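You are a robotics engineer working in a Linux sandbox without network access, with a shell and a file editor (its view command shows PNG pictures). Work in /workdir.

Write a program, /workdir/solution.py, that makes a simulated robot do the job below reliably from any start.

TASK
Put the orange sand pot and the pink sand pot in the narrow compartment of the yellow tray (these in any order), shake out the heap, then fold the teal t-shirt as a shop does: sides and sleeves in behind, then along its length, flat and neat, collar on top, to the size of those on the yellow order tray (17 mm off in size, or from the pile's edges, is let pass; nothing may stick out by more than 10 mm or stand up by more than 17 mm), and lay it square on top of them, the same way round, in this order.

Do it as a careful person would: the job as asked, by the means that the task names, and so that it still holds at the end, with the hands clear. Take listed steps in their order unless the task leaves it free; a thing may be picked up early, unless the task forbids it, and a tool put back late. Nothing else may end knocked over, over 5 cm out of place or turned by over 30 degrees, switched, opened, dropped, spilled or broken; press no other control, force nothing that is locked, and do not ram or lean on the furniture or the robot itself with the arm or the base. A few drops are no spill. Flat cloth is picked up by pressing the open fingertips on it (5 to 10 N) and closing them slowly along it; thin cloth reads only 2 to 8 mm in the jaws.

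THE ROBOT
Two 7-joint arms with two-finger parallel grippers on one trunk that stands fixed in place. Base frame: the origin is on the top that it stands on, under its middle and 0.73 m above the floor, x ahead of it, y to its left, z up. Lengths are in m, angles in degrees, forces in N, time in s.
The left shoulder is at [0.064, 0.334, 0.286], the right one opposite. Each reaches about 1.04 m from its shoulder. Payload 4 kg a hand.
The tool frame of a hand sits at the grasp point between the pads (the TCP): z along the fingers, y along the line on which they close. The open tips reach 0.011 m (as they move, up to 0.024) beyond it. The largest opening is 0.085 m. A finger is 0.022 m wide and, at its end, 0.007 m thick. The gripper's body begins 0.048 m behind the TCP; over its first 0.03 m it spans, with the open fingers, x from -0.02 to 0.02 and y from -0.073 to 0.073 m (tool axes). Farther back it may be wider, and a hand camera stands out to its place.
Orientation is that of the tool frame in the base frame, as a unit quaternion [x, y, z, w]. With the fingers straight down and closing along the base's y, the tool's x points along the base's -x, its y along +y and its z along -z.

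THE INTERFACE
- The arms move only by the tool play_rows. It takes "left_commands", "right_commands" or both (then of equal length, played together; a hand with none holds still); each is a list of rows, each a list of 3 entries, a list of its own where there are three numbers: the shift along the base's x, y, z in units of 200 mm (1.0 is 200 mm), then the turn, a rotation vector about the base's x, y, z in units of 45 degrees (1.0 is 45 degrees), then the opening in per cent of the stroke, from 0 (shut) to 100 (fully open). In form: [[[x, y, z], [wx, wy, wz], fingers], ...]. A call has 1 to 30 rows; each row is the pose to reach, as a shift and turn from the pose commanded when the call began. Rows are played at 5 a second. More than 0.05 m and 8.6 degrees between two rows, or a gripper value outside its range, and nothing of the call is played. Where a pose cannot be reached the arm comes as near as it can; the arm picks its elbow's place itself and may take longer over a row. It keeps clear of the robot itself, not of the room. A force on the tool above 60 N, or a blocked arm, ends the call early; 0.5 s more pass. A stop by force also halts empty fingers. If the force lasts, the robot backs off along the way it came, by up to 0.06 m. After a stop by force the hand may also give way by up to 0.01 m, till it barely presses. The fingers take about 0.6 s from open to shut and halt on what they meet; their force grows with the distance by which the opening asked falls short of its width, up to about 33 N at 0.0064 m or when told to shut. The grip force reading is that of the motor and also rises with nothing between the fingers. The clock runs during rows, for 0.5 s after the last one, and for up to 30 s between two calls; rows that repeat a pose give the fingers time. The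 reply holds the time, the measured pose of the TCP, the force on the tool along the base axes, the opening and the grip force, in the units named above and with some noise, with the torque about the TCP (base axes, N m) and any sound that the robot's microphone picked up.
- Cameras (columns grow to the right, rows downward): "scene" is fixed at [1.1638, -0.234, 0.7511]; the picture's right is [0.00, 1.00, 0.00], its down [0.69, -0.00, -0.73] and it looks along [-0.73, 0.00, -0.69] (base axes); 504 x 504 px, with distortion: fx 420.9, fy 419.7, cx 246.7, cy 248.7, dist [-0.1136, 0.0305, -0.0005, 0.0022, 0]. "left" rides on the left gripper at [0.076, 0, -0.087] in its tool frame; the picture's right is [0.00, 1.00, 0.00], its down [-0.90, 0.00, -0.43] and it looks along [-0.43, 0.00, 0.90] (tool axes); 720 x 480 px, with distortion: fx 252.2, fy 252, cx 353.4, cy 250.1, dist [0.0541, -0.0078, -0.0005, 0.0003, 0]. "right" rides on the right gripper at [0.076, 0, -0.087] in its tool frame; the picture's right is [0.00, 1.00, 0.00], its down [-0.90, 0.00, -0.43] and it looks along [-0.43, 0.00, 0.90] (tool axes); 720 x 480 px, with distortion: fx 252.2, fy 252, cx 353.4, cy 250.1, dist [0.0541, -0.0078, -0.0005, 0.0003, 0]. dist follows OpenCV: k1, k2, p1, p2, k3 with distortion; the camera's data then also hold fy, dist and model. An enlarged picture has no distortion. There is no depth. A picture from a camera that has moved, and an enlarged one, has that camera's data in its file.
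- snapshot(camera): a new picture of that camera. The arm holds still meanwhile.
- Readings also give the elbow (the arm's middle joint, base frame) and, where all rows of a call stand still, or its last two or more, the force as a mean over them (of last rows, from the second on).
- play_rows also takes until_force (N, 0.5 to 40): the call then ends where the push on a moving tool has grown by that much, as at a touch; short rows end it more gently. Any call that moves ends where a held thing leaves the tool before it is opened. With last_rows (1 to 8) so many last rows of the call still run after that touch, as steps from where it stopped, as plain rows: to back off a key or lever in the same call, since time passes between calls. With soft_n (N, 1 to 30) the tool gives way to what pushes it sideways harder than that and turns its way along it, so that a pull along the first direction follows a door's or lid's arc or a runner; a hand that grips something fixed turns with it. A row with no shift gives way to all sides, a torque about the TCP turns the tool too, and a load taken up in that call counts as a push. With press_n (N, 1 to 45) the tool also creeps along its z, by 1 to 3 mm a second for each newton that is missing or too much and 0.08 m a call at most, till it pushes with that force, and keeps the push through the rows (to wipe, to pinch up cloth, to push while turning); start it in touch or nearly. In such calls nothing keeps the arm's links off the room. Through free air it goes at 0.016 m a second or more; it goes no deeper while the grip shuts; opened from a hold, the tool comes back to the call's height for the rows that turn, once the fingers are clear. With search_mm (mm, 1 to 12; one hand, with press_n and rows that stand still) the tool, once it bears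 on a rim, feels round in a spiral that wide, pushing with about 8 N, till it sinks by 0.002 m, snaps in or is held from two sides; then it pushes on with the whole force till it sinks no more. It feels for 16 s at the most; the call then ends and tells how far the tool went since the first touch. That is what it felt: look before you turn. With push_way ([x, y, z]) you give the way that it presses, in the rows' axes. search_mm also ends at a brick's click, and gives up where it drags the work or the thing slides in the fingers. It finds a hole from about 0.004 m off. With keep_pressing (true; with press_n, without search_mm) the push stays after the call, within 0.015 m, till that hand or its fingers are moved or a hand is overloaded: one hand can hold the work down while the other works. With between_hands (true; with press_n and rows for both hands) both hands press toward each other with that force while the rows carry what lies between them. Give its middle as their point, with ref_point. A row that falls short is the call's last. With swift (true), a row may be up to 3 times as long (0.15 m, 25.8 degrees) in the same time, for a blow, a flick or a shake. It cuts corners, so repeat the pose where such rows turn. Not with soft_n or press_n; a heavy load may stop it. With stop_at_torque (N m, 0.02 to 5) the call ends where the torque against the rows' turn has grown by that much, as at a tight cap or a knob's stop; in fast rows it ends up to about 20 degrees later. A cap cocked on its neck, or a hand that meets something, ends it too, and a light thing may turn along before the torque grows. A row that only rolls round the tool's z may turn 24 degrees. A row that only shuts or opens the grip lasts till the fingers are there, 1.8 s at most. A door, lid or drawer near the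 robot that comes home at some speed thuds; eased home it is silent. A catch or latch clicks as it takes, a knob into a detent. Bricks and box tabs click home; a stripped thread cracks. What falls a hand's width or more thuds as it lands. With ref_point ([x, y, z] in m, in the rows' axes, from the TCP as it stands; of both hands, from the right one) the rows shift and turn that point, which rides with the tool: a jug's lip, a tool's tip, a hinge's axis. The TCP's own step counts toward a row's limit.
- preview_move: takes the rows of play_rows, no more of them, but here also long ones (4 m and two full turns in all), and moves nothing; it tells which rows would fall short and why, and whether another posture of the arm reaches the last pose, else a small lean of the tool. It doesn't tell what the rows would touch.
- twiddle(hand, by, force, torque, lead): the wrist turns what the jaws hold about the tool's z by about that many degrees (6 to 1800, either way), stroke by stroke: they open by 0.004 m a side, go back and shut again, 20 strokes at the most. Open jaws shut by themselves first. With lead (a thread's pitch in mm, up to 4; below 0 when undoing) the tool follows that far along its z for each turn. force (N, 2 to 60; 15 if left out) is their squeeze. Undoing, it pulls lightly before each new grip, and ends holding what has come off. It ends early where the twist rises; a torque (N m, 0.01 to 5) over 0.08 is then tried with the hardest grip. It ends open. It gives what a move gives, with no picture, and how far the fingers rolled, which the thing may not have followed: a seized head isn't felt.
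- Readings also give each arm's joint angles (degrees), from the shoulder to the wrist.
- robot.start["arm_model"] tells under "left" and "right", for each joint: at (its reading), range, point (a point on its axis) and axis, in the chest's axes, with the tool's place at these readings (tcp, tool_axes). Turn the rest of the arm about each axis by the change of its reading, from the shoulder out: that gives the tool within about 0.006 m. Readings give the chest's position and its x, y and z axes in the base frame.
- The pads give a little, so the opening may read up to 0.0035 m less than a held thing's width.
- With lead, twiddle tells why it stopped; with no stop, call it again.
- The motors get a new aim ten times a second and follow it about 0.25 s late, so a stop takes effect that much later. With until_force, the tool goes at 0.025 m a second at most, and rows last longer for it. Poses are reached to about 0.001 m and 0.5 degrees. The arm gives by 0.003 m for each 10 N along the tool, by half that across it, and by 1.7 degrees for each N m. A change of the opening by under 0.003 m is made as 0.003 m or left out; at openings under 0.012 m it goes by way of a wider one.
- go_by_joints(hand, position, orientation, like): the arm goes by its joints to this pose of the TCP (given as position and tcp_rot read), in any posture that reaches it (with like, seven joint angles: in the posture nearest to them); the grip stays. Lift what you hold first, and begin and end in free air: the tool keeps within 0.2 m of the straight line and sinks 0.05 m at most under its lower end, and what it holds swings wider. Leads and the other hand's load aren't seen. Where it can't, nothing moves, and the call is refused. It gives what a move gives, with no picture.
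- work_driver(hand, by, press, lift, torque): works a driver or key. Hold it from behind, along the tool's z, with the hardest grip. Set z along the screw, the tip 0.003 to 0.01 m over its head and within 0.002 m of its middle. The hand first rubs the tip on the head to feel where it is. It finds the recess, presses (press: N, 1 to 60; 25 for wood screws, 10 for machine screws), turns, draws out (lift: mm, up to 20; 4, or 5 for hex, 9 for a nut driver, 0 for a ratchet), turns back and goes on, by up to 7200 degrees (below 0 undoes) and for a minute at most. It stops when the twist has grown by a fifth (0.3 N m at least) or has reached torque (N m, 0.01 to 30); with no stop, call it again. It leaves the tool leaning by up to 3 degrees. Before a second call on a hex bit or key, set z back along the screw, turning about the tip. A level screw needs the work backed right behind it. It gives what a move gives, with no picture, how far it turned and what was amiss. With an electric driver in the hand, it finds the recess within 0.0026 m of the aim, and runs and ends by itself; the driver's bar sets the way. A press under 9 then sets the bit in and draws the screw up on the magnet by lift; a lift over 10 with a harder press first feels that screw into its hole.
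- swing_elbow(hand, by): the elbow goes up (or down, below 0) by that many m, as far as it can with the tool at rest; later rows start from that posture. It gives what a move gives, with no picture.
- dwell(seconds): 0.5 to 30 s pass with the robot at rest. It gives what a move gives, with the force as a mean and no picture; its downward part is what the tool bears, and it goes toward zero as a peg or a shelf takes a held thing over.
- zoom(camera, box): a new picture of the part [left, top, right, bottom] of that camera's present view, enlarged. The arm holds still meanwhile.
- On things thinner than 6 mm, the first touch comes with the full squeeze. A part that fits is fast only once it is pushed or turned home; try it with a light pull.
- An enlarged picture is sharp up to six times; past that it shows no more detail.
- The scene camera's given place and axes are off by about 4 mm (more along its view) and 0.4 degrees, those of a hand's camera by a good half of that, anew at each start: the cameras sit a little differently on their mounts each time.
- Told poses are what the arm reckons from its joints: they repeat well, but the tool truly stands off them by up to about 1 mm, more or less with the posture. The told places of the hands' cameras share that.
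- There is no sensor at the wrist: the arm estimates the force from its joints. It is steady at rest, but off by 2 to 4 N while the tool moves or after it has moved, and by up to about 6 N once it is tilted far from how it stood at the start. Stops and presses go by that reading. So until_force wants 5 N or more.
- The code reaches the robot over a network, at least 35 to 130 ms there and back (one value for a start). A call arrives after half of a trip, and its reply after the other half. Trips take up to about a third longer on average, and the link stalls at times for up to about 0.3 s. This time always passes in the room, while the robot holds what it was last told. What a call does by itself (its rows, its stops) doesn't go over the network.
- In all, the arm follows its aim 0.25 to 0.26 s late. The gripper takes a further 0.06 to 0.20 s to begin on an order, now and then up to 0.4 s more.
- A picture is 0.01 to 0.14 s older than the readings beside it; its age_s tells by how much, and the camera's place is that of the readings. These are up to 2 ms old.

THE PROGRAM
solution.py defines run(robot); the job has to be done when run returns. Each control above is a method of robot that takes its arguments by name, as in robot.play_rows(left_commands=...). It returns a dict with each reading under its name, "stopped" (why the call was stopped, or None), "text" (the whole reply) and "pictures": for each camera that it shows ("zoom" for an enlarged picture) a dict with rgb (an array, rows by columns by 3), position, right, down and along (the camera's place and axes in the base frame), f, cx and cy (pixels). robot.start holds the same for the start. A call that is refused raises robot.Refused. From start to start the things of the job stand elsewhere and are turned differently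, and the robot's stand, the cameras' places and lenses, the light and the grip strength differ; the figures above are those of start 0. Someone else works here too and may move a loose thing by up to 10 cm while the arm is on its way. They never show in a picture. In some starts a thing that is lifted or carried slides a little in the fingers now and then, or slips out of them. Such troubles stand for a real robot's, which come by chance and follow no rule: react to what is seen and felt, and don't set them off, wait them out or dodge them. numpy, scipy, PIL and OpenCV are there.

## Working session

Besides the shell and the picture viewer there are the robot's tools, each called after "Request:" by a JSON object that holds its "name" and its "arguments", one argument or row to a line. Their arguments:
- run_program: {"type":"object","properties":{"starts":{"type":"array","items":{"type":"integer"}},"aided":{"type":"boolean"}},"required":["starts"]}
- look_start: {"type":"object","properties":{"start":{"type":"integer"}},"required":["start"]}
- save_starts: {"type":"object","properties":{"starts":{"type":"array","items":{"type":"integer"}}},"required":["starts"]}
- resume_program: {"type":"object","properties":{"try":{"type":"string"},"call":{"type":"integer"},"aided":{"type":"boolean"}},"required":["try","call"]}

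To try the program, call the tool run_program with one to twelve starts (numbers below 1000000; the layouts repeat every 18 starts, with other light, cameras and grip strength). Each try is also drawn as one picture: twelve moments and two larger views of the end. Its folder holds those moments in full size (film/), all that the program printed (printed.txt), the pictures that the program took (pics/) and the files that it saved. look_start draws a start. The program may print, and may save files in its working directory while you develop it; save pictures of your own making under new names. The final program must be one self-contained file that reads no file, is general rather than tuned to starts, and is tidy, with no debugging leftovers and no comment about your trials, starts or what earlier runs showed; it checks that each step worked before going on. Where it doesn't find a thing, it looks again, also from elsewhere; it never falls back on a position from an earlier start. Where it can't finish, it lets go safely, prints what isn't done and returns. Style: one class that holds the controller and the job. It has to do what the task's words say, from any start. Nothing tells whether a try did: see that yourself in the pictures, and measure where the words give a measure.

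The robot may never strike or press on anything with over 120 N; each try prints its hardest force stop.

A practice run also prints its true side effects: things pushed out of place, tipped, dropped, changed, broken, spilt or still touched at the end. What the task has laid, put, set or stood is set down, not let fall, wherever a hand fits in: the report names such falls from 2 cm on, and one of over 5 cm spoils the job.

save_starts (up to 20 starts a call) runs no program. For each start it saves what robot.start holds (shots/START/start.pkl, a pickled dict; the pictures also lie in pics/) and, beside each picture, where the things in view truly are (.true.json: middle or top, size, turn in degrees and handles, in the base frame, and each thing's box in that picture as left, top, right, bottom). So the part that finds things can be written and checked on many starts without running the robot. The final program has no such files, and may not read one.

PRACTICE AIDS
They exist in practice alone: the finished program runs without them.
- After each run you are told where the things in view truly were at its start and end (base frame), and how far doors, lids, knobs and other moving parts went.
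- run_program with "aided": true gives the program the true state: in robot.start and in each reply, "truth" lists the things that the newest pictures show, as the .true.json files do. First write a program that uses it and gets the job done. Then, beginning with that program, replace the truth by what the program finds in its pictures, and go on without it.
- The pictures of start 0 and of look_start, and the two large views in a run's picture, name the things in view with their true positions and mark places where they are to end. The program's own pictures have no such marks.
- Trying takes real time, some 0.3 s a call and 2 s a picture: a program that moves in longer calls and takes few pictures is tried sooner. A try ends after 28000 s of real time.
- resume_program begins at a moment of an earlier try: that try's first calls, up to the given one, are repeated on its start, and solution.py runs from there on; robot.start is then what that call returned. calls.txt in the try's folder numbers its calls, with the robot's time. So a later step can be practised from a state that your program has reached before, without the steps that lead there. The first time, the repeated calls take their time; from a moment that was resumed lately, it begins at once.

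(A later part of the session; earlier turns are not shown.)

View /tmp/m.png

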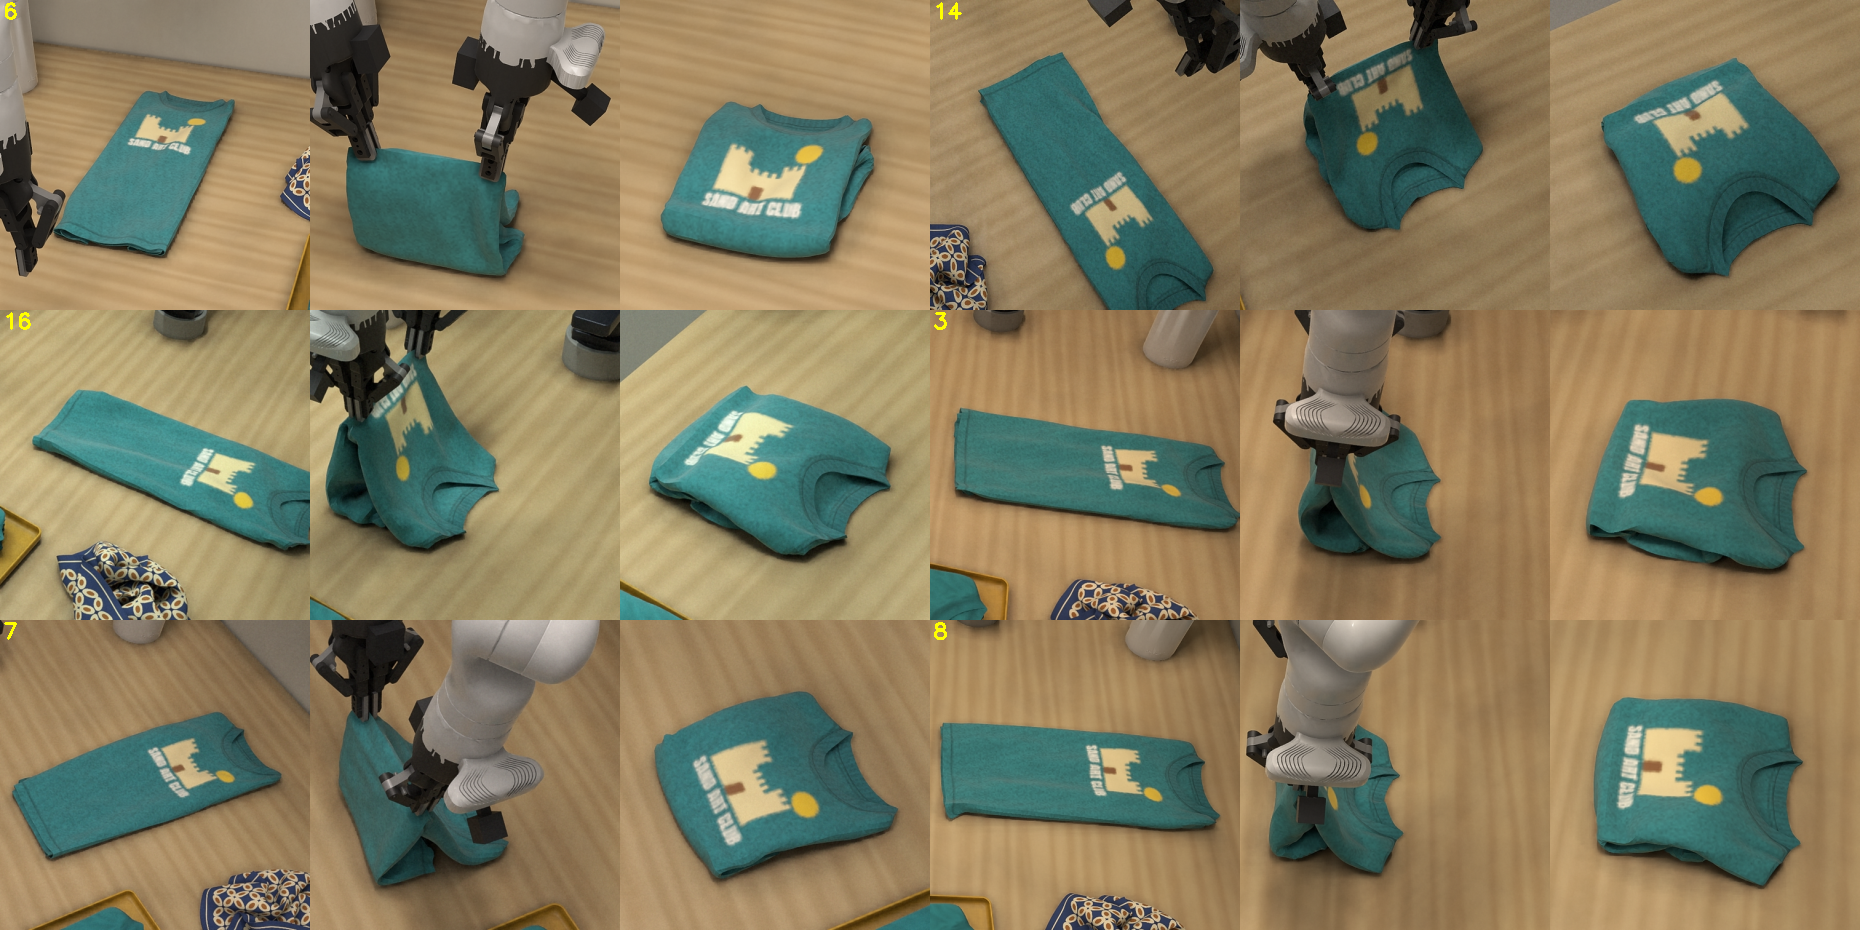

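```bash
cd /workdir/dev; for f in e1 e2 e3 e4 o1 o2 fold1 fold2 fold3 fold4 fold5; do echo "== $f $(date -r $f.py +%H:%M)"; grep -A1 "def " $f.py | grep -v "^--" | grep "def \|\"\"\"" | cut -c1-170; done; ls ../runs | sed 's/_start.*//' | uniq -c | tr '\n' ' '; nproc; python3 -c "import mujoco" ; pip list 2>/dev/null | head -40
```

```text
== e1 07:39
def run(robot):
== e2 07:42
def run(robot):
    def tr(tag):
    def zoomat(cam, P, half):
== e3 07:53
def yaw_for(v):
    """yaw at which the jaws close along v"""
def run(robot):
== e4 08:10
def unit(v): return v / np.linalg.norm(v)
def flat(p): return np.array([p[0], p[1], 0.0])
def yaw_for(v, near=135):
    def home(s):
    def pinch(s, spots):
    def look(s, h, tag, at=(0.345, 0.0), also=None):
    def park(s, h): return {h: dict(p=[0.38, SIDE[h] * 0.36, 0.25])}
    def trail(s, h):
    def release(s, hands, g=45):
    def lay(s, sep, L, way, yaws=None, stretch=0):
        def both(x, z, sp=sep, **k): return {h: dict(p=[x, SIDE[h] * sp / 2, z], **k) for h in SH}
    def frame(s, t):
    def fold(s, items, across, back=0.0):
        """items: list of (point, target)"""
    def over(s, job, hz=0.65):
def run(robot):
    def carry(job, line):
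        """line: centre, direction of the first grip, height for each leg"""
== o1 08:49
def strip(run,idx,xr=(0.1,0.65),yr=(-0.3,0.3),res=0.001):
== o2 11:19
== fold1 09:18
    def end_of(self, shirt, origin, way):
        """How far the cloth reaches from origin along way."""
    def tuck(self, shirt, fit, side, half, slip, zigzag=False):
        def leg(inside, z, tilt=0):
    def fold_sides(self, shirt, fit):
    def refit(self, shirt, fit, folded):
        """The fit of the shirt after one side has gone under."""
        def score(q):
    def fold_onto_pile(self, shirt, fit):
== fold2 11:45
    def fold_sides(self, shirt, fit):
        """Hang the shirt from one side's fold line, and lay it down to and fro, collar to the left.
        def path(hand):
    def see_strip(self, at):
        """The shirt with its sides in: the middle of its collar end, the way down, its length and widths."""
    def pinch_across(self, strip, depth, opening=PINCH, far='left', apart=0):
        """Pinch both long edges at a depth below the collar. Gives the hands' middle, and the line between them."""
    def turn_hem_under(self, strip, depth, opening):
        """Turn the last few centimetres under, so that the sides never hang free and spring open."""
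    def fold_length(self, strip):
        """Turn the part between the fold line and the tucked hem over like a page."""
    def lay_on_pile(self, pack):
        """Carry the pack by its open end, and lay it on the pile from its fold on."""
    def fold(self, shirt, fit):
== fold3 12:38
    def fold_sides(self, shirt, fit):
        """Hang the shirt from one side's fold line, and lay it down to and fro, collar to the left.
        def path(hand):
    def see_strip(self, hand, at):
        """The shirt with its sides in: the middle of its collar end, the way down, its length and widths."""
    def pinch_across(self, strip, depth, inset, opening, far='left', apart=12):
        """Pinch both long edges at a depth below the collar. Gives a function that makes legs from there."""
    def turn_hem_under(self, strip, depth, opening):
        """Turn the last few centimetres under, so that the sides never hang free and spring open."""
    def fold_length(self, strip, whole):
        """Lift the fold line over the tucked hem, and lay both halves down together."""
    def end_to_pile(self, pack):
        """Carry the pack by its open end, and lay it on the pile from its fold on."""
    def side_to_pile(self, pack, side):
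        """Take the pack by a long side, and draw it onto the pile."""
    def fold(self, shirt, fit):
== fold4 13:21
    def fold_sides(self, shirt, fit):
        """Hang the shirt from one side's fold line, and lay it down to and fro, collar to the left.
        def path(hand):
    def see_strip(self, hand, at):
        """The shirt with its sides in: the middle of its collar end, the way down, its length and widths."""
    def pinch_across(self, strip, depth, inset, opening, far='left', apart=12):
        """Pinch both long edges at a depth below the collar. Gives a function that makes legs from there."""
    def turn_hem_under(self, strip, depth, opening):
        """Turn the last few centimetres under, so that the sides never hang free and spring open."""
    def fold_length(self, strip, whole):
        """Lift the fold line over the tucked hem, and lay both halves down together."""
    def lay_on_pile(self, pack):
        """Take the pack by its near side, and lay it on the pile from the far side on."""
    def fold(self, shirt, fit):
== fold5 14:06
    def fold_sides(self, shirt, fit):
        """Hang the shirt from one side's fold line, and lay it down to and fro, collar to the left.
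        def path(hand):
    def see_strip(self, hand, at):
        """The shirt with its sides in: the middle of its collar end, the way down, its length and widths."""
    def pinch_across(self, strip, depth, inset, opening, far='left', apart=12):
        """Pinch both long edges at a depth below the collar. Gives a function that makes legs from there."""
    def turn_hem_under(self, strip, depth, opening):
        """Turn the last few centimetres under, so that the sides never hang free and spring open."""
    def fold_length(self, strip, whole):
        """Lift the fold line over the tucked hem, and lay both halves down together."""
    def lay_on_pile(self, pack):
        """Take the pack by collar end and hem together, and lay it on the pile from its fold on."""
        def over(at, z, left=-14, right=15):
    def fold(self, shirt, fit):
      1 002       1 003       1 004       4 005      12 006      12 007      12 008       1 009       1 010       5 011      12 012      12 013      12 014      12 015      12 016 2
```

```bash
cd /workdir/dev; cat e4.py | cut -c1-190 | sed -n 1,140p; ls ../runs | grep "^00[2-5]\|^009\|^010\|^011"; pip list 2>/dev/null | head -40; python3 -c "import sys; print(sys.version)"; which gcc g++ cc clang
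```

```text
LIKE = {'left': [20, 10, 0, 95, 0, 75, 70], 'right': [0, 13, 0, 93, 0, 75, -80]}
OTHER = {'left': 'right', 'right': 'left'}
SIDE = {'left': 1, 'right': -1}
def unit(v): return v / np.linalg.norm(v)
def flat(p): return np.array([p[0], p[1], 0.0])
def yaw_for(v, near=135):
    y = np.degrees(np.arctan2(v[1], v[0])) - 90
    return (y - near + 90) % 180 + near - 90

class Job(Base):
    def home(s):
        for h in ('right', 'left'):
            s.last = s.robot.go_by_joints(hand=h, position=[0.45, SIDE[h] * 0.27, 0.32], orientation=orient(90, [0, 0]).as_quat().tolist(), like=LIKE[h])
        s.state('home')
    def pinch(s, spots):
        g, press = s.V['g'], s.V['press']
        s.path([{h: dict(p=[p[0], p[1], max(0.12, min(0.2, s.pos(h)[2]))], yaw=y, g=g) for h, (p, y) in spots.items()},
                {h: dict(p=[p[0], p[1], p[2] + 0.03]) for h, (p, y) in spots.items()}])
        s.path([{h: {} for h in spots}], hold=2, press_n=press)
        s.state('pressed', spots)
        if s.V['n'] == 1:
            s.path([{h: dict(g=0) for h in spots}], press_n=press)
        else:
            s.path([{h: dict(g=g * (1 - k / 4), d=[0.0006 * (-1) ** k, 0, 0]) for h in spots} for k in range(1, 5)], hold=1, press_n=press)
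        s.state('pinched', spots)
    def look(s, h, tag, at=(0.345, 0.0), also=None):
        leg = {h: dict(p=[at[0], at[1], 0.40], yaw=180, g=100)}
        leg.update(also or {})
        s.path([leg])
        t = s.shirt(tag, h)
        s.robot.zoom(camera=h, box=[143, 0, 563, 280])
        return t
    def park(s, h): return {h: dict(p=[0.38, SIDE[h] * 0.36, 0.25])}
    def trail(s, h):
        k = SIDE[h]
        s.path([dict(s.park(OTHER[h]), **{h: dict(p=[0.36, s.pos(h)[1] * 0.5 - k * 0.05, 0.3])}), {h: dict(p=[0.36, -k * 0.17, 0.5])}, {h: dict(p=[0.36, -k * 0.2, 0.42])}, {h: dict(p=[0.36, 
        s.state('trailed', [h])
        t = s.look(OTHER[h], 'trailed', (0.345, -k * 0.08))
        C = np.array(t['own_corners'])
        i = np.argmin(C[:, 1] * k)
        v = unit(flat(np.array(t['centre']) - C[i]))
        return C[i] + v * 0.012, yaw_for(v)
    def release(s, hands, g=45):
        s.path([{h: dict(g=g) for h in hands}, {h: dict(d=[0, 0, 0.09]) for h in hands}])
    def lay(s, sep, L, way, yaws=None, stretch=0):
        x0 = 0.37 - way * L / 2
        def both(x, z, sp=sep, **k): return {h: dict(p=[x, SIDE[h] * sp / 2, z], **k) for h in SH}
        top = both(x0 - way * 0.03, L + 0.06)
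        if yaws:
            for h in SH: top[h]['yaw'] = yaws[h]
        s.path([{h: dict(d=[0, 0, 0.12]) for h in SH}, top], hold=1)
        s.state('hung'); s.shirt('hung')
        for k in range(stretch):
            s.path([both(x0 - way * 0.03, L + 0.06, sep + 0.012 * (k + 1))], hold=2)
            s.state('stretch %d' % k)
        s.snap('left')
        s.path([both(x0, L), both(x0 + way * (L - 0.04), 0.05), both(x0 + way * L, 0.03)])
        s.state('laid')
        s.release(SH)
    def frame(s, t):
        C = np.array(t['own_corners']); N = np.array(t['neck'])
        Hm = flat(C[:2].mean(0)); u = unit(flat(N) - Hm); w = np.array([-u[1], u[0], 0])
        return C, N, Hm, u, w
    def fold(s, items, across, back=0.0):
        """items: list of (point, target)"""
        a, b = items
        if abs(a[0][1] - b[0][1]) > abs(a[0][0] - b[0][0]):
            order = sorted(items, key=lambda i: -i[0][1])
        else:
            order = sorted(items, key=lambda i: i[0][0] * np.sign(a[0][1] + b[0][1]))
        job = dict(zip(('left', 'right'), order))
        spots = {}
        for h, (p, q) in job.items():
            o = job[OTHER[h]][0]
            y = yaw_for(across)
            cam = lambda yy: orient(yy, [0, 0]).apply([1, 0, 0]) @ unit(flat(p - o))
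            if cam(y) < -0.5: y = y + 180 if y < 135 else y - 180
            spots[h] = (p, y)
        s.pinch(spots)
        return job
    def over(s, job, hz=0.65):
        legs = []
        for f in np.linspace(0, 1, 7)[1:]:
            legs.append({h: dict(p=flat(p) + (flat(q) - flat(p)) * (1 - np.cos(np.pi * f)) / 2 + [0, 0, 0.028 + 0.006 * f + hz * np.linalg.norm(flat(q - p)) / 2 * np.sin(np.pi * f)]) for h, 
        s.path(legs)
        s.state('over')
        s.snap('left'); s.snap('right')
        s.release(job)

def run(robot):
    s = Job(robot)
    me = IDS[tuple(s.thing('orange sand pot')['centre'][:2])]
    s.V = V = dict(g=[30, 45][me % 2], press=7, n=[1, 1, 4][me % 3], along=me in (2, 3, 8, 9), final=me % 4)
    print(me, V)
    N = s.thing('narrow compartment of the yellow tray')
    a = np.radians(N['yaw']); px = np.array([np.cos(a), np.sin(a), 0]); py = np.array([-px[1], px[0], 0])
    pile = flat(N['top']) + py * 0.178
    s.home()
    s.pots_true()
    s.look('right', 'heap', (0.33, -0.16))
    t = s.shirt('heap')
    C = np.array(t['own_corners']); c = np.array(t['centre'])
    k = 2 + np.argmax(C[2:, 0])
    v = unit(flat(c - C[k]))
    s.path([{'right': dict(p=[0.4, -0.42, 0.3])}])
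    s.pinch({'left': (C[k] + v * 0.008, yaw_for(v))})
    spot = s.trail('left')
    s.pinch({'right': spot})
    s.release(['left'])
    spot = s.trail('right')
    s.pinch({'left': spot})
    sep = np.linalg.norm(flat(s.pos('left') - s.pos('right')))
    s.lay(sep, 0.28, 1, stretch=3 if me < 3 else 0)
    for attempt in range(2):
        t = s.look('left', 'spread', also=s.park('right'))
        C, Nk, Hm, u, w = s.frame(t)
        ccw = np.cross(C[2] - C[0], C[3] - C[1])[2] > 0
        s.log('face up', ccw, 'hem', np.linalg.norm(C[0] - C[1]), 'span', np.linalg.norm(C[2] - C[3]), 'len', np.linalg.norm(Nk - Hm))
        if attempt == 1: break
        c = np.array(t['centre'])
        items = [(C[i] + unit(flat(c - C[i])) * 0.014, i) for i in (0, 1)]
        job = dict(zip(('left', 'right'), sorted(items, key=lambda i: -i[0][1])))
        s.pinch({h: (p, yaw_for(c - p)) for h, (p, i) in job.items()})
        way = 1 if job['left'][1] == 0 else -1
        s.lay(0.235, 0.34, way, stretch=3 if 3 <= me < 6 else 0)
    if t['lies_open'] < 0.8 or ccw:
        s.log('not flat'); return
    half = 0.090
    L = np.linalg.norm(flat(Nk) - Hm) + 0.012
    for k in (1, -1):
        items = []
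        for i in range(4):
            d = (C[i] - Hm) @ w
            if d * k > 0:
                p = flat(C[i]) - k * w * 0.012 + u * (0.018 if i < 2 else -0.025)
                d = (p - Hm) @ w
                items.append((p, p - 2 * (d - k * half) * w + k * w * 0.006))
        job = s.fold(items, u if V['along'] else w)
        s.over(job)
        t = s.look('left', 'side', also=s.park('right'))
002_start2
003_start0
004_start0
005_start0
005_start1
005_start2
005_start3
009_start0
010_start1
011_start0
011_start1
011_start4
011_start6
011_start7
3.13.15 (main, Aug  5 2026, 12:25:43) [GCC 15.3.0]which: no gcc in (/usr/local/sbin:/usr/local/bin:/usr/sbin:/usr/bin:/sbin:/bin)
which: no g++ in (/usr/local/sbin:/usr/local/bin:/usr/sbin:/usr/bin:/sbin:/bin)
which: no cc in (/usr/local/sbin:/usr/local/bin:/usr/sbin:/usr/bin:/sbin:/bin)
which: no clang in (/usr/local/sbin:/usr/local/bin:/usr/sbin:/usr/bin:/sbin:/bin)
```

```bash
cd /workdir/dev; sed -n 140,200p e4.py | cut -c1-220; for r in 006 007; do for d in ../runs/${r}_start*; do echo $d $(ls $d/pics | wc -l) $(cat $d/printed.txt | head -c 200 | tr '\n' ' '); done; done | cut -c1-200; ls ../runs/006_start0/ ../runs/006_start0/pics | head -60 | tr '\n' ' '
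```

```text
        t = s.look('left', 'side', also=s.park('right'))
    top = 0.046 + 0.034
    def carry(job, line):
        """line: centre, direction of the first grip, height for each leg"""
        h0 = [h for h in job if job[h][1] == 0][0]
        sep = np.linalg.norm(flat(s.pos('left') - s.pos('right')))
        c0 = flat(s.pos('left') + s.pos('right')) / 2
        e0 = unit(flat(s.pos(h0)) - c0)
        y0 = {h: s.pose(h)[3] for h in SH}
        prev = (c0, 0.0, 0.03)
        for n, (c, e, z, snap) in enumerate(line):
            ang = np.arctan2(np.cross(e0, e)[2], e0 @ e) if e is not None else prev[1]
            c = prev[0] if c is None else c
            m = max(1, int(abs(ang - prev[1]) / 0.3))
            legs = []
            for f in np.arange(1, m + 1) / m:
                aa = prev[1] + f * (ang - prev[1]); ee = Rot.from_euler('z', aa).apply(e0)
                cc = prev[0] + f * (c - prev[0]) + [0, 0, prev[2] + f * (z - prev[2])]
                legs.append({h: dict(p=cc + ee * sep / 2 * (1 if h == h0 else -1), yaw=np.clip(y0[h] + np.degrees(aa), 10, 330)) for h in SH})
            prev = (c, ang, z)
            s.pending = getattr(s, 'pending', []) + legs
            if snap:
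                s.path(s.pending); s.pending = []
                s.state('carry %d' % n); s.shirt('carry %d' % n)
                if snap > 1: s.snap('left'); s.snap('right')
    if V['final'] in (0, 1):
        Lc = L - 0.035
        items = [(Hm + u * Lc + w * k * (half - 0.014), i) for i, k in enumerate((1, -1))]
        job = s.fold(items, u)
        flap = L - 0.225
        if V['final'] == 0:
            mid = Hm + u * flap
            carry(job, [(Hm + u * (Lc - 0.04), None, 0.11, 0), (mid, None, Lc - flap, 2), (mid - u * (Lc - flap - 0.06), None, 0.1, 0), (mid - u * (Lc - flap), None, 0.04, 1)])
        else:
            f0 = pile - py * 0.1145
            carry(job, [(Hm + u * (Lc - 0.04), None, 0.11, 0), (Hm + u * 0.05, None, Lc + 0.05, 0), (np.array([0.42, 0, 0]), None, Lc + 0.11, 2), (f0 + py * flap, px, Lc + 0.11, 1),
                        (f0 + py * (flap - 0.01), px, Lc + top - 0.02, 0), (f0, px, Lc - flap + top - 0.01, 1), (f0 + py * (Lc - flap - 0.02), px, top + 0.03, 0), (f0 + py * (Lc - flap), px, top + 0.005, 1)])
    else:
        flap = L - 0.222
        items = [(Hm + u * 0.014 + w * k * (half - 0.018), Hm + u * (2 * flap - 0.02) + w * k * (half - 0.018)) for k in (1, -1)]
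        job = s.fold(items, u)
        s.over(job)
        t = s.look('left', 'hem', also=s.park('right'))
        if V['final'] == 2:
            items = [(Hm + u * (flap + 0.016) + w * k * (half - 0.014), i) for i, k in enumerate((1, -1))]
            job = s.fold(items, u)
            f0 = pile - py * 0.1145
            carry(job, [(Hm + u * (flap + 0.05), None, 0.11, 0), (Hm + u * (flap + 0.18), None, 0.27, 0), (np.array([0.42, 0, 0]), None, 0.32, 2), (f0 + py * 0.25, px, 0.32, 1),
                        (f0 + py * 0.24, px, top + 0.19, 0), (f0 + py * 0.13, px, top + 0.1, 1), (f0 + py * 0.02, px, top + 0.005, 1)])
        else:
            k = np.sign(u[0])
            items = [(Hm + u * d + w * k * (half - 0.016), i) for i, d in enumerate((L - 0.05, flap + 0.03))]
            job = s.fold(items, w)
            mid = Hm + u * (L + flap - 0.02) / 2
            carry(job, [(mid + w * k * (half - 0.05), None, 0.11, 0), (mid - w * k * half, None, 0.19, 2), (mid - w * k * (3 * half - 0.05), None, 0.08, 0), (mid - w * k * (3 * half - 0.016), None, 0.04, 1)])
    s.release(SH)
    c = flat(s.shirt('released')['centre'])
    s.path([{'left': dict(p=[0.38, 0.3, 0.3]), 'right': dict(p=[0.45, -0.3, 0.3])}, {'right': dict(p=c + [-0.12 if c[0] > 0.55 else 0, 0, 0.3], yaw=180, g=100)}])
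    s.shirt('end', 'right')
    s.robot.zoom(camera='right', box=[143, 0, 563, 280])
    p = s.snap('scene'); d = c + [0, 0, 0.04] - p['position']; z = d @ p['along']
../runs/006_start0 36 0 {'g': 30, 'press': 7, 'n': 1, 'along': False, 'final': 0} [7.0 10s] home left [0.4496, 0.2699, 0.3204, 89.8379, -0.0002, -0.1621, 100.0] gap 0.0851 gf 0.1 F [-0.9 -3.5 0.4] q [
../runs/006_start1 36 1 {'g': 45, 'press': 7, 'n': 1, 'along': False, 'final': 1} [16.4 28s] home left [0.4497, 0.27, 0.3205, 89.8379, 0.0002, 0.1621, 100.0] gap 0.0853 gf 0.1 F [-0.6 -2.8 -0.2] q [10
../runs/006_start10 36 10 {'g': 30, 'press': 7, 'n': 1, 'along': False, 'final': 2} [6.6 10s] home left [0.45, 0.2702, 0.32, 89.6758, 0.2429, -0.0817, 100.0] gap 0.0851 gf 0.0 F [0.6 0.2 0.4] q [10.7,
../runs/006_start11 36 11 {'g': 45, 'press': 7, 'n': 4, 'along': False, 'final': 3} [7.4 11s] home left [0.4504, 0.2703, 0.3205, 90.0, -0.2431, -0.081, 100.0] gap 0.0853 gf 0.2 F [ 0.2 1.6 -0.2] q [10
../runs/006_start2 36 2 {'g': 30, 'press': 7, 'n': 4, 'along': True, 'final': 2} [7.1 10s] home left [0.45, 0.2699, 0.3201, 89.8379, 0.2432, 0.0807, 100.0] gap 0.0851 gf 0.0 F [-0.6 -1.9 0.2] q [9.3, 
../runs/006_start3 36 3 {'g': 45, 'press': 7, 'n': 1, 'along': True, 'final': 3} [6.9 10s] home left [0.4499, 0.2697, 0.3199, 90.1621, 0.0809, 0.0812, 100.0] gap 0.0851 gf 0.1 F [ 0.1 -1.2 -0.8] q [8.
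../runs/006_start4 36 4 {'g': 30, 'press': 7, 'n': 1, 'along': False, 'final': 0} [16.5 28s] home left [0.4502, 0.2709, 0.3194, 90.1621, 0.0002, -0.1621, 100.0] gap 0.0853 gf 0.0 F [-1. -0.4 -0.4] q [
../runs/006_start5 36 5 {'g': 45, 'press': 7, 'n': 4, 'along': False, 'final': 1} [6.7 9s] home left [0.45, 0.2703, 0.3199, 89.8379, 0.1621, -0.0002, 100.0] gap 0.0852 gf 0.0 F [-0.6 -0.7 0.5] q [10.0
../runs/006_start6 82 6 {'g': 30, 'press': 7, 'n': 1, 'along': False, 'final': 2} [7.2 12s] home left [0.4503, 0.2703, 0.3195, 90.081, -0.0809, -0.081, 100.0] gap 0.0853 gf 0.0 F [-3. 0.1 -1.8] q [9.1
../runs/006_start7 36 7 {'g': 45, 'press': 7, 'n': 1, 'along': False, 'final': 3} [6.3 10s] home left [0.4497, 0.2705, 0.32, 90.0, 0.0, 0.1621, 100.0] gap 0.0852 gf 0.1 F [-1.4 2.2 -2.9] q [10.2, 12.0
../runs/006_start8 36 8 {'g': 30, 'press': 7, 'n': 4, 'along': True, 'final': 0} [6.9 10s] home left [0.45, 0.2708, 0.3205, 90.0, 0.1621, -0.1621, 100.0] gap 0.0851 gf 0.1 F [ 1.6 -0.2 0.1] q [9.4, 11
../runs/006_start9 36 9 {'g': 45, 'press': 7, 'n': 1, 'along': True, 'final': 1} [6.4 10s] home left [0.4499, 0.2698, 0.3201, 90.081, 0.243, -0.0808, 100.0] gap 0.0852 gf 0.1 F [ 0.5 0.6 -0.6] q [9.0,
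../runs/007_start0 36 done
../runs/007_start1 32 done
../runs/007_start10 36 done
../runs/007_start11 38 done
../runs/007_start2 36 done
../runs/007_start3 38 done
../runs/007_start4 36 done
../runs/007_start5 32 done
../runs/007_start6 36 done
../runs/007_start7 38 done
../runs/007_start8 36 done
../runs/007_start9 32 done
../runs/006_start0/: calls.txt film film.png pics printed.txt solution.py  ../runs/006_start0/pics: 000_left.json 000_left.png 000_right.json 000_right.png 000_scene.json 000_scene.png 016_right.json 016_right.png 017_zoom.json 017_zoom.png 018_scene.json 018_scene.png 027_right.json 027_right.png 028_zoom.json 028_zoom.png 037_left.json 037_left.png 038_zoom.json 038_zoom.png 044_scene.json 044_scene.png 048_left.json 048_left.png 053_left.json 053_left.png 054_zoom.json 054_zoom.png 061_scene.json 061_scene.png 062_left.json 062_left.png 067_left.json 067_left.png 068_zoom.json 068_zoom.png 
```

```bash
cd /workdir/dev; cat > /tmp/q.py <<'E'
import glob,cv2,numpy as np
rows=[]
for k in (0,4,8,1,5,9):
    fs=sorted(glob.glob(f'/workdir/runs/006_start{k}/pics/*_zoom.png'))[-5:]
    ims=[cv2.imread(f) for f in fs]; ims=[cv2.resize(i,(int(i.shape[1]*230/i.shape[0]),230),interpolation=cv2.INTER_AREA) for i in ims]
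    r=np.hstack(ims); cv2.putText(r,str(k),(3,18),0,0.7,(0,255,255),2); rows.append(r)
W=max(r.shape[1] for r in rows)
cv2.imwrite('/tmp/m.png',np.vstack([np.pad(r,((0,2),(0,W-r.shape[1]),(0,0))) for r in rows]))
E
python3 /tmp/q.py
```

```text
(no output)
```

View /tmp/m.png

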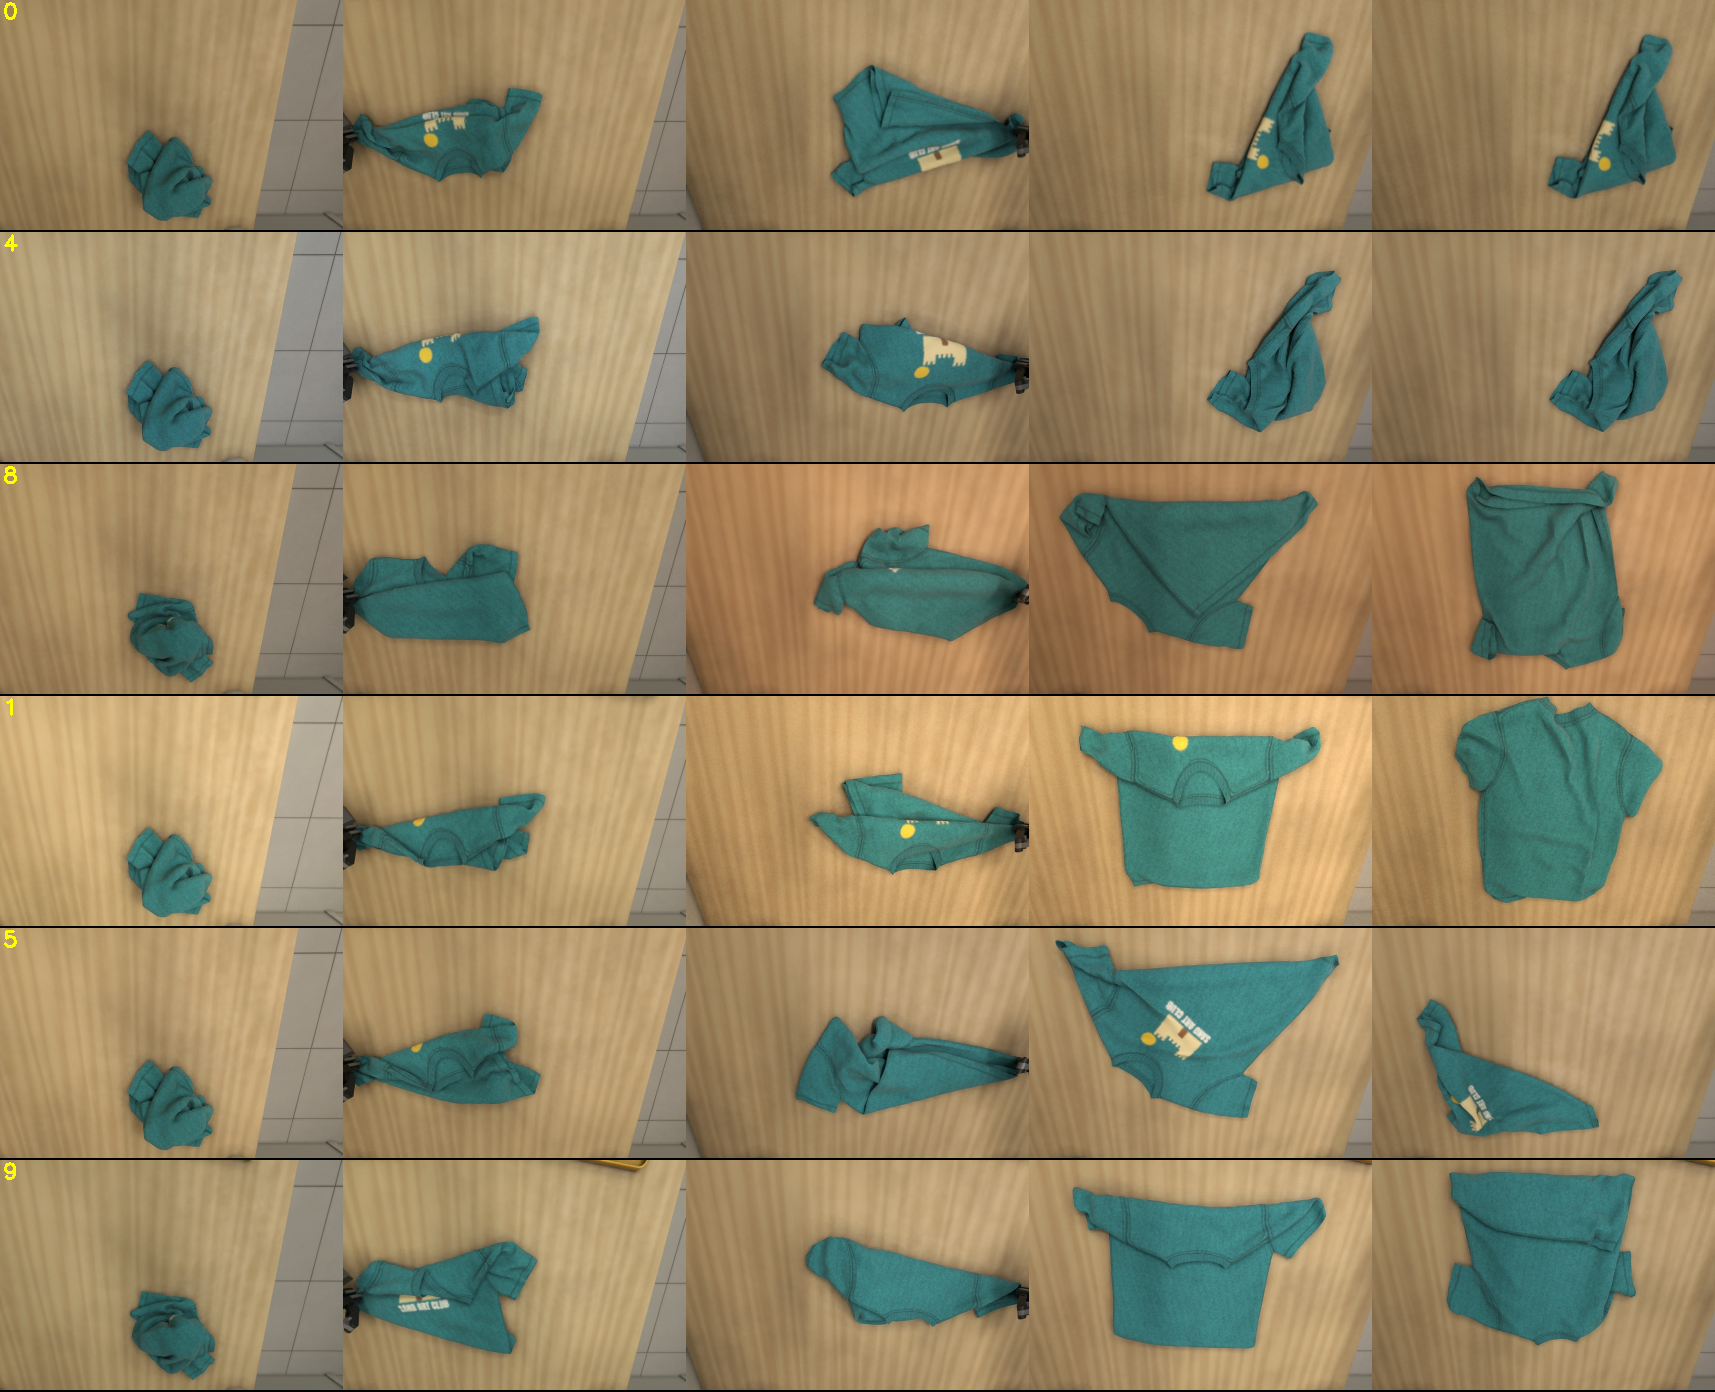

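```bash
cd /workdir/dev; cat > /tmp/q.py <<'E'
import glob,cv2,numpy as np
fs=sorted(glob.glob(f'/workdir/runs/006_start6/pics/*.png'))
fs=[f for f in fs if 'zoom' in f][4:]+[f for f in fs if 'scene' in f][-2:]
ims=[cv2.imread(f) for f in fs]; ims=[cv2.resize(i,(int(i.shape[1]*330/i.shape[0]),330),interpolation=cv2.INTER_AREA) for i in ims]
rows=[np.hstack(ims[i:i+4]) for i in range(0,len(ims),4)]
W=max(r.shape[1] for r in rows)
cv2.imwrite('/tmp/m.png',np.vstack([np.pad(r,((0,2),(0,W-r.shape[1]),(0,0))) for r in rows]))
E
python3 /tmp/q.py; grep -i "top_z\|side\|hem" ../runs/006_start6/printed.txt | cut -c1-330 | tail -8
```

```text
[143.8 1570s] side {'own_corners': [[0.19, -0.109, 0.009], [0.195, 0.109, 0.002], [0.488, 0.152, 0.001], [0.476, 0.043, 0.011]], 'neck': [0.567, 0.048, 0.002], 'lies_open': 0.55, 'top_z': 0.043}
[165.0 1760s] hem {'own_corners': [[0.464, -0.052, 0.029], [0.453, 0.12, 0.023], [0.49, 0.158, 0.001], [0.478, 0.048, 0.011]], 'neck': [0.568, 0.048, 0.002], 'lies_open': 0.34, 'top_z': 0.063}
[173.9 1834s] carry 2 {'own_corners': [[0.48, -0.106, 0.144], [0.426, 0.093, 0.184], [0.415, 0.068, 0.076], [0.415, -0.01, 0.143]], 'neck': [0.366, -0.035, 0.052], 'lies_open': 0.14, 'top_z': 0.308}
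[178.5 1885s] carry 3 {'own_corners': [[0.659, -0.036, 0.146], [0.861, 0.019, 0.192], [0.837, 0.003, 0.08], [0.734, 0.031, 0.143]], 'neck': [0.726, 0.069, 0.056], 'lies_open': 0.14, 'top_z': 0.313}
[179.4 1896s] carry 5 {'own_corners': [[0.663, -0.036, 0.133], [0.864, 0.002, 0.164], [0.845, -0.006, 0.054], [0.732, 0.031, 0.123]], 'neck': [0.732, 0.068, 0.041], 'lies_open': 0.14, 'top_z': 0.299}
[181.5 1926s] carry 6 {'own_corners': [[0.683, -0.11, 0.024], [0.878, -0.137, 0.029], [0.853, -0.023, 0.049], [0.75, -0.046, 0.047]], 'neck': [0.78, 0.033, 0.025], 'lies_open': 0.38, 'top_z': 0.084}
[183.1 1947s] released {'own_corners': [[0.683, -0.11, 0.024], [0.879, -0.129, 0.028], [0.853, -0.023, 0.049], [0.75, -0.046, 0.047]], 'neck': [0.781, 0.03, 0.02], 'lies_open': 0.39, 'top_z': 0.085}
[192.1 1965s] end {'own_corners': [[0.683, -0.11, 0.024], [0.879, -0.129, 0.028], [0.853, -0.023, 0.049], [0.75, -0.046, 0.047]], 'neck': [0.781, 0.03, 0.02], 'lies_open': 0.4, 'top_z': 0.085}
```

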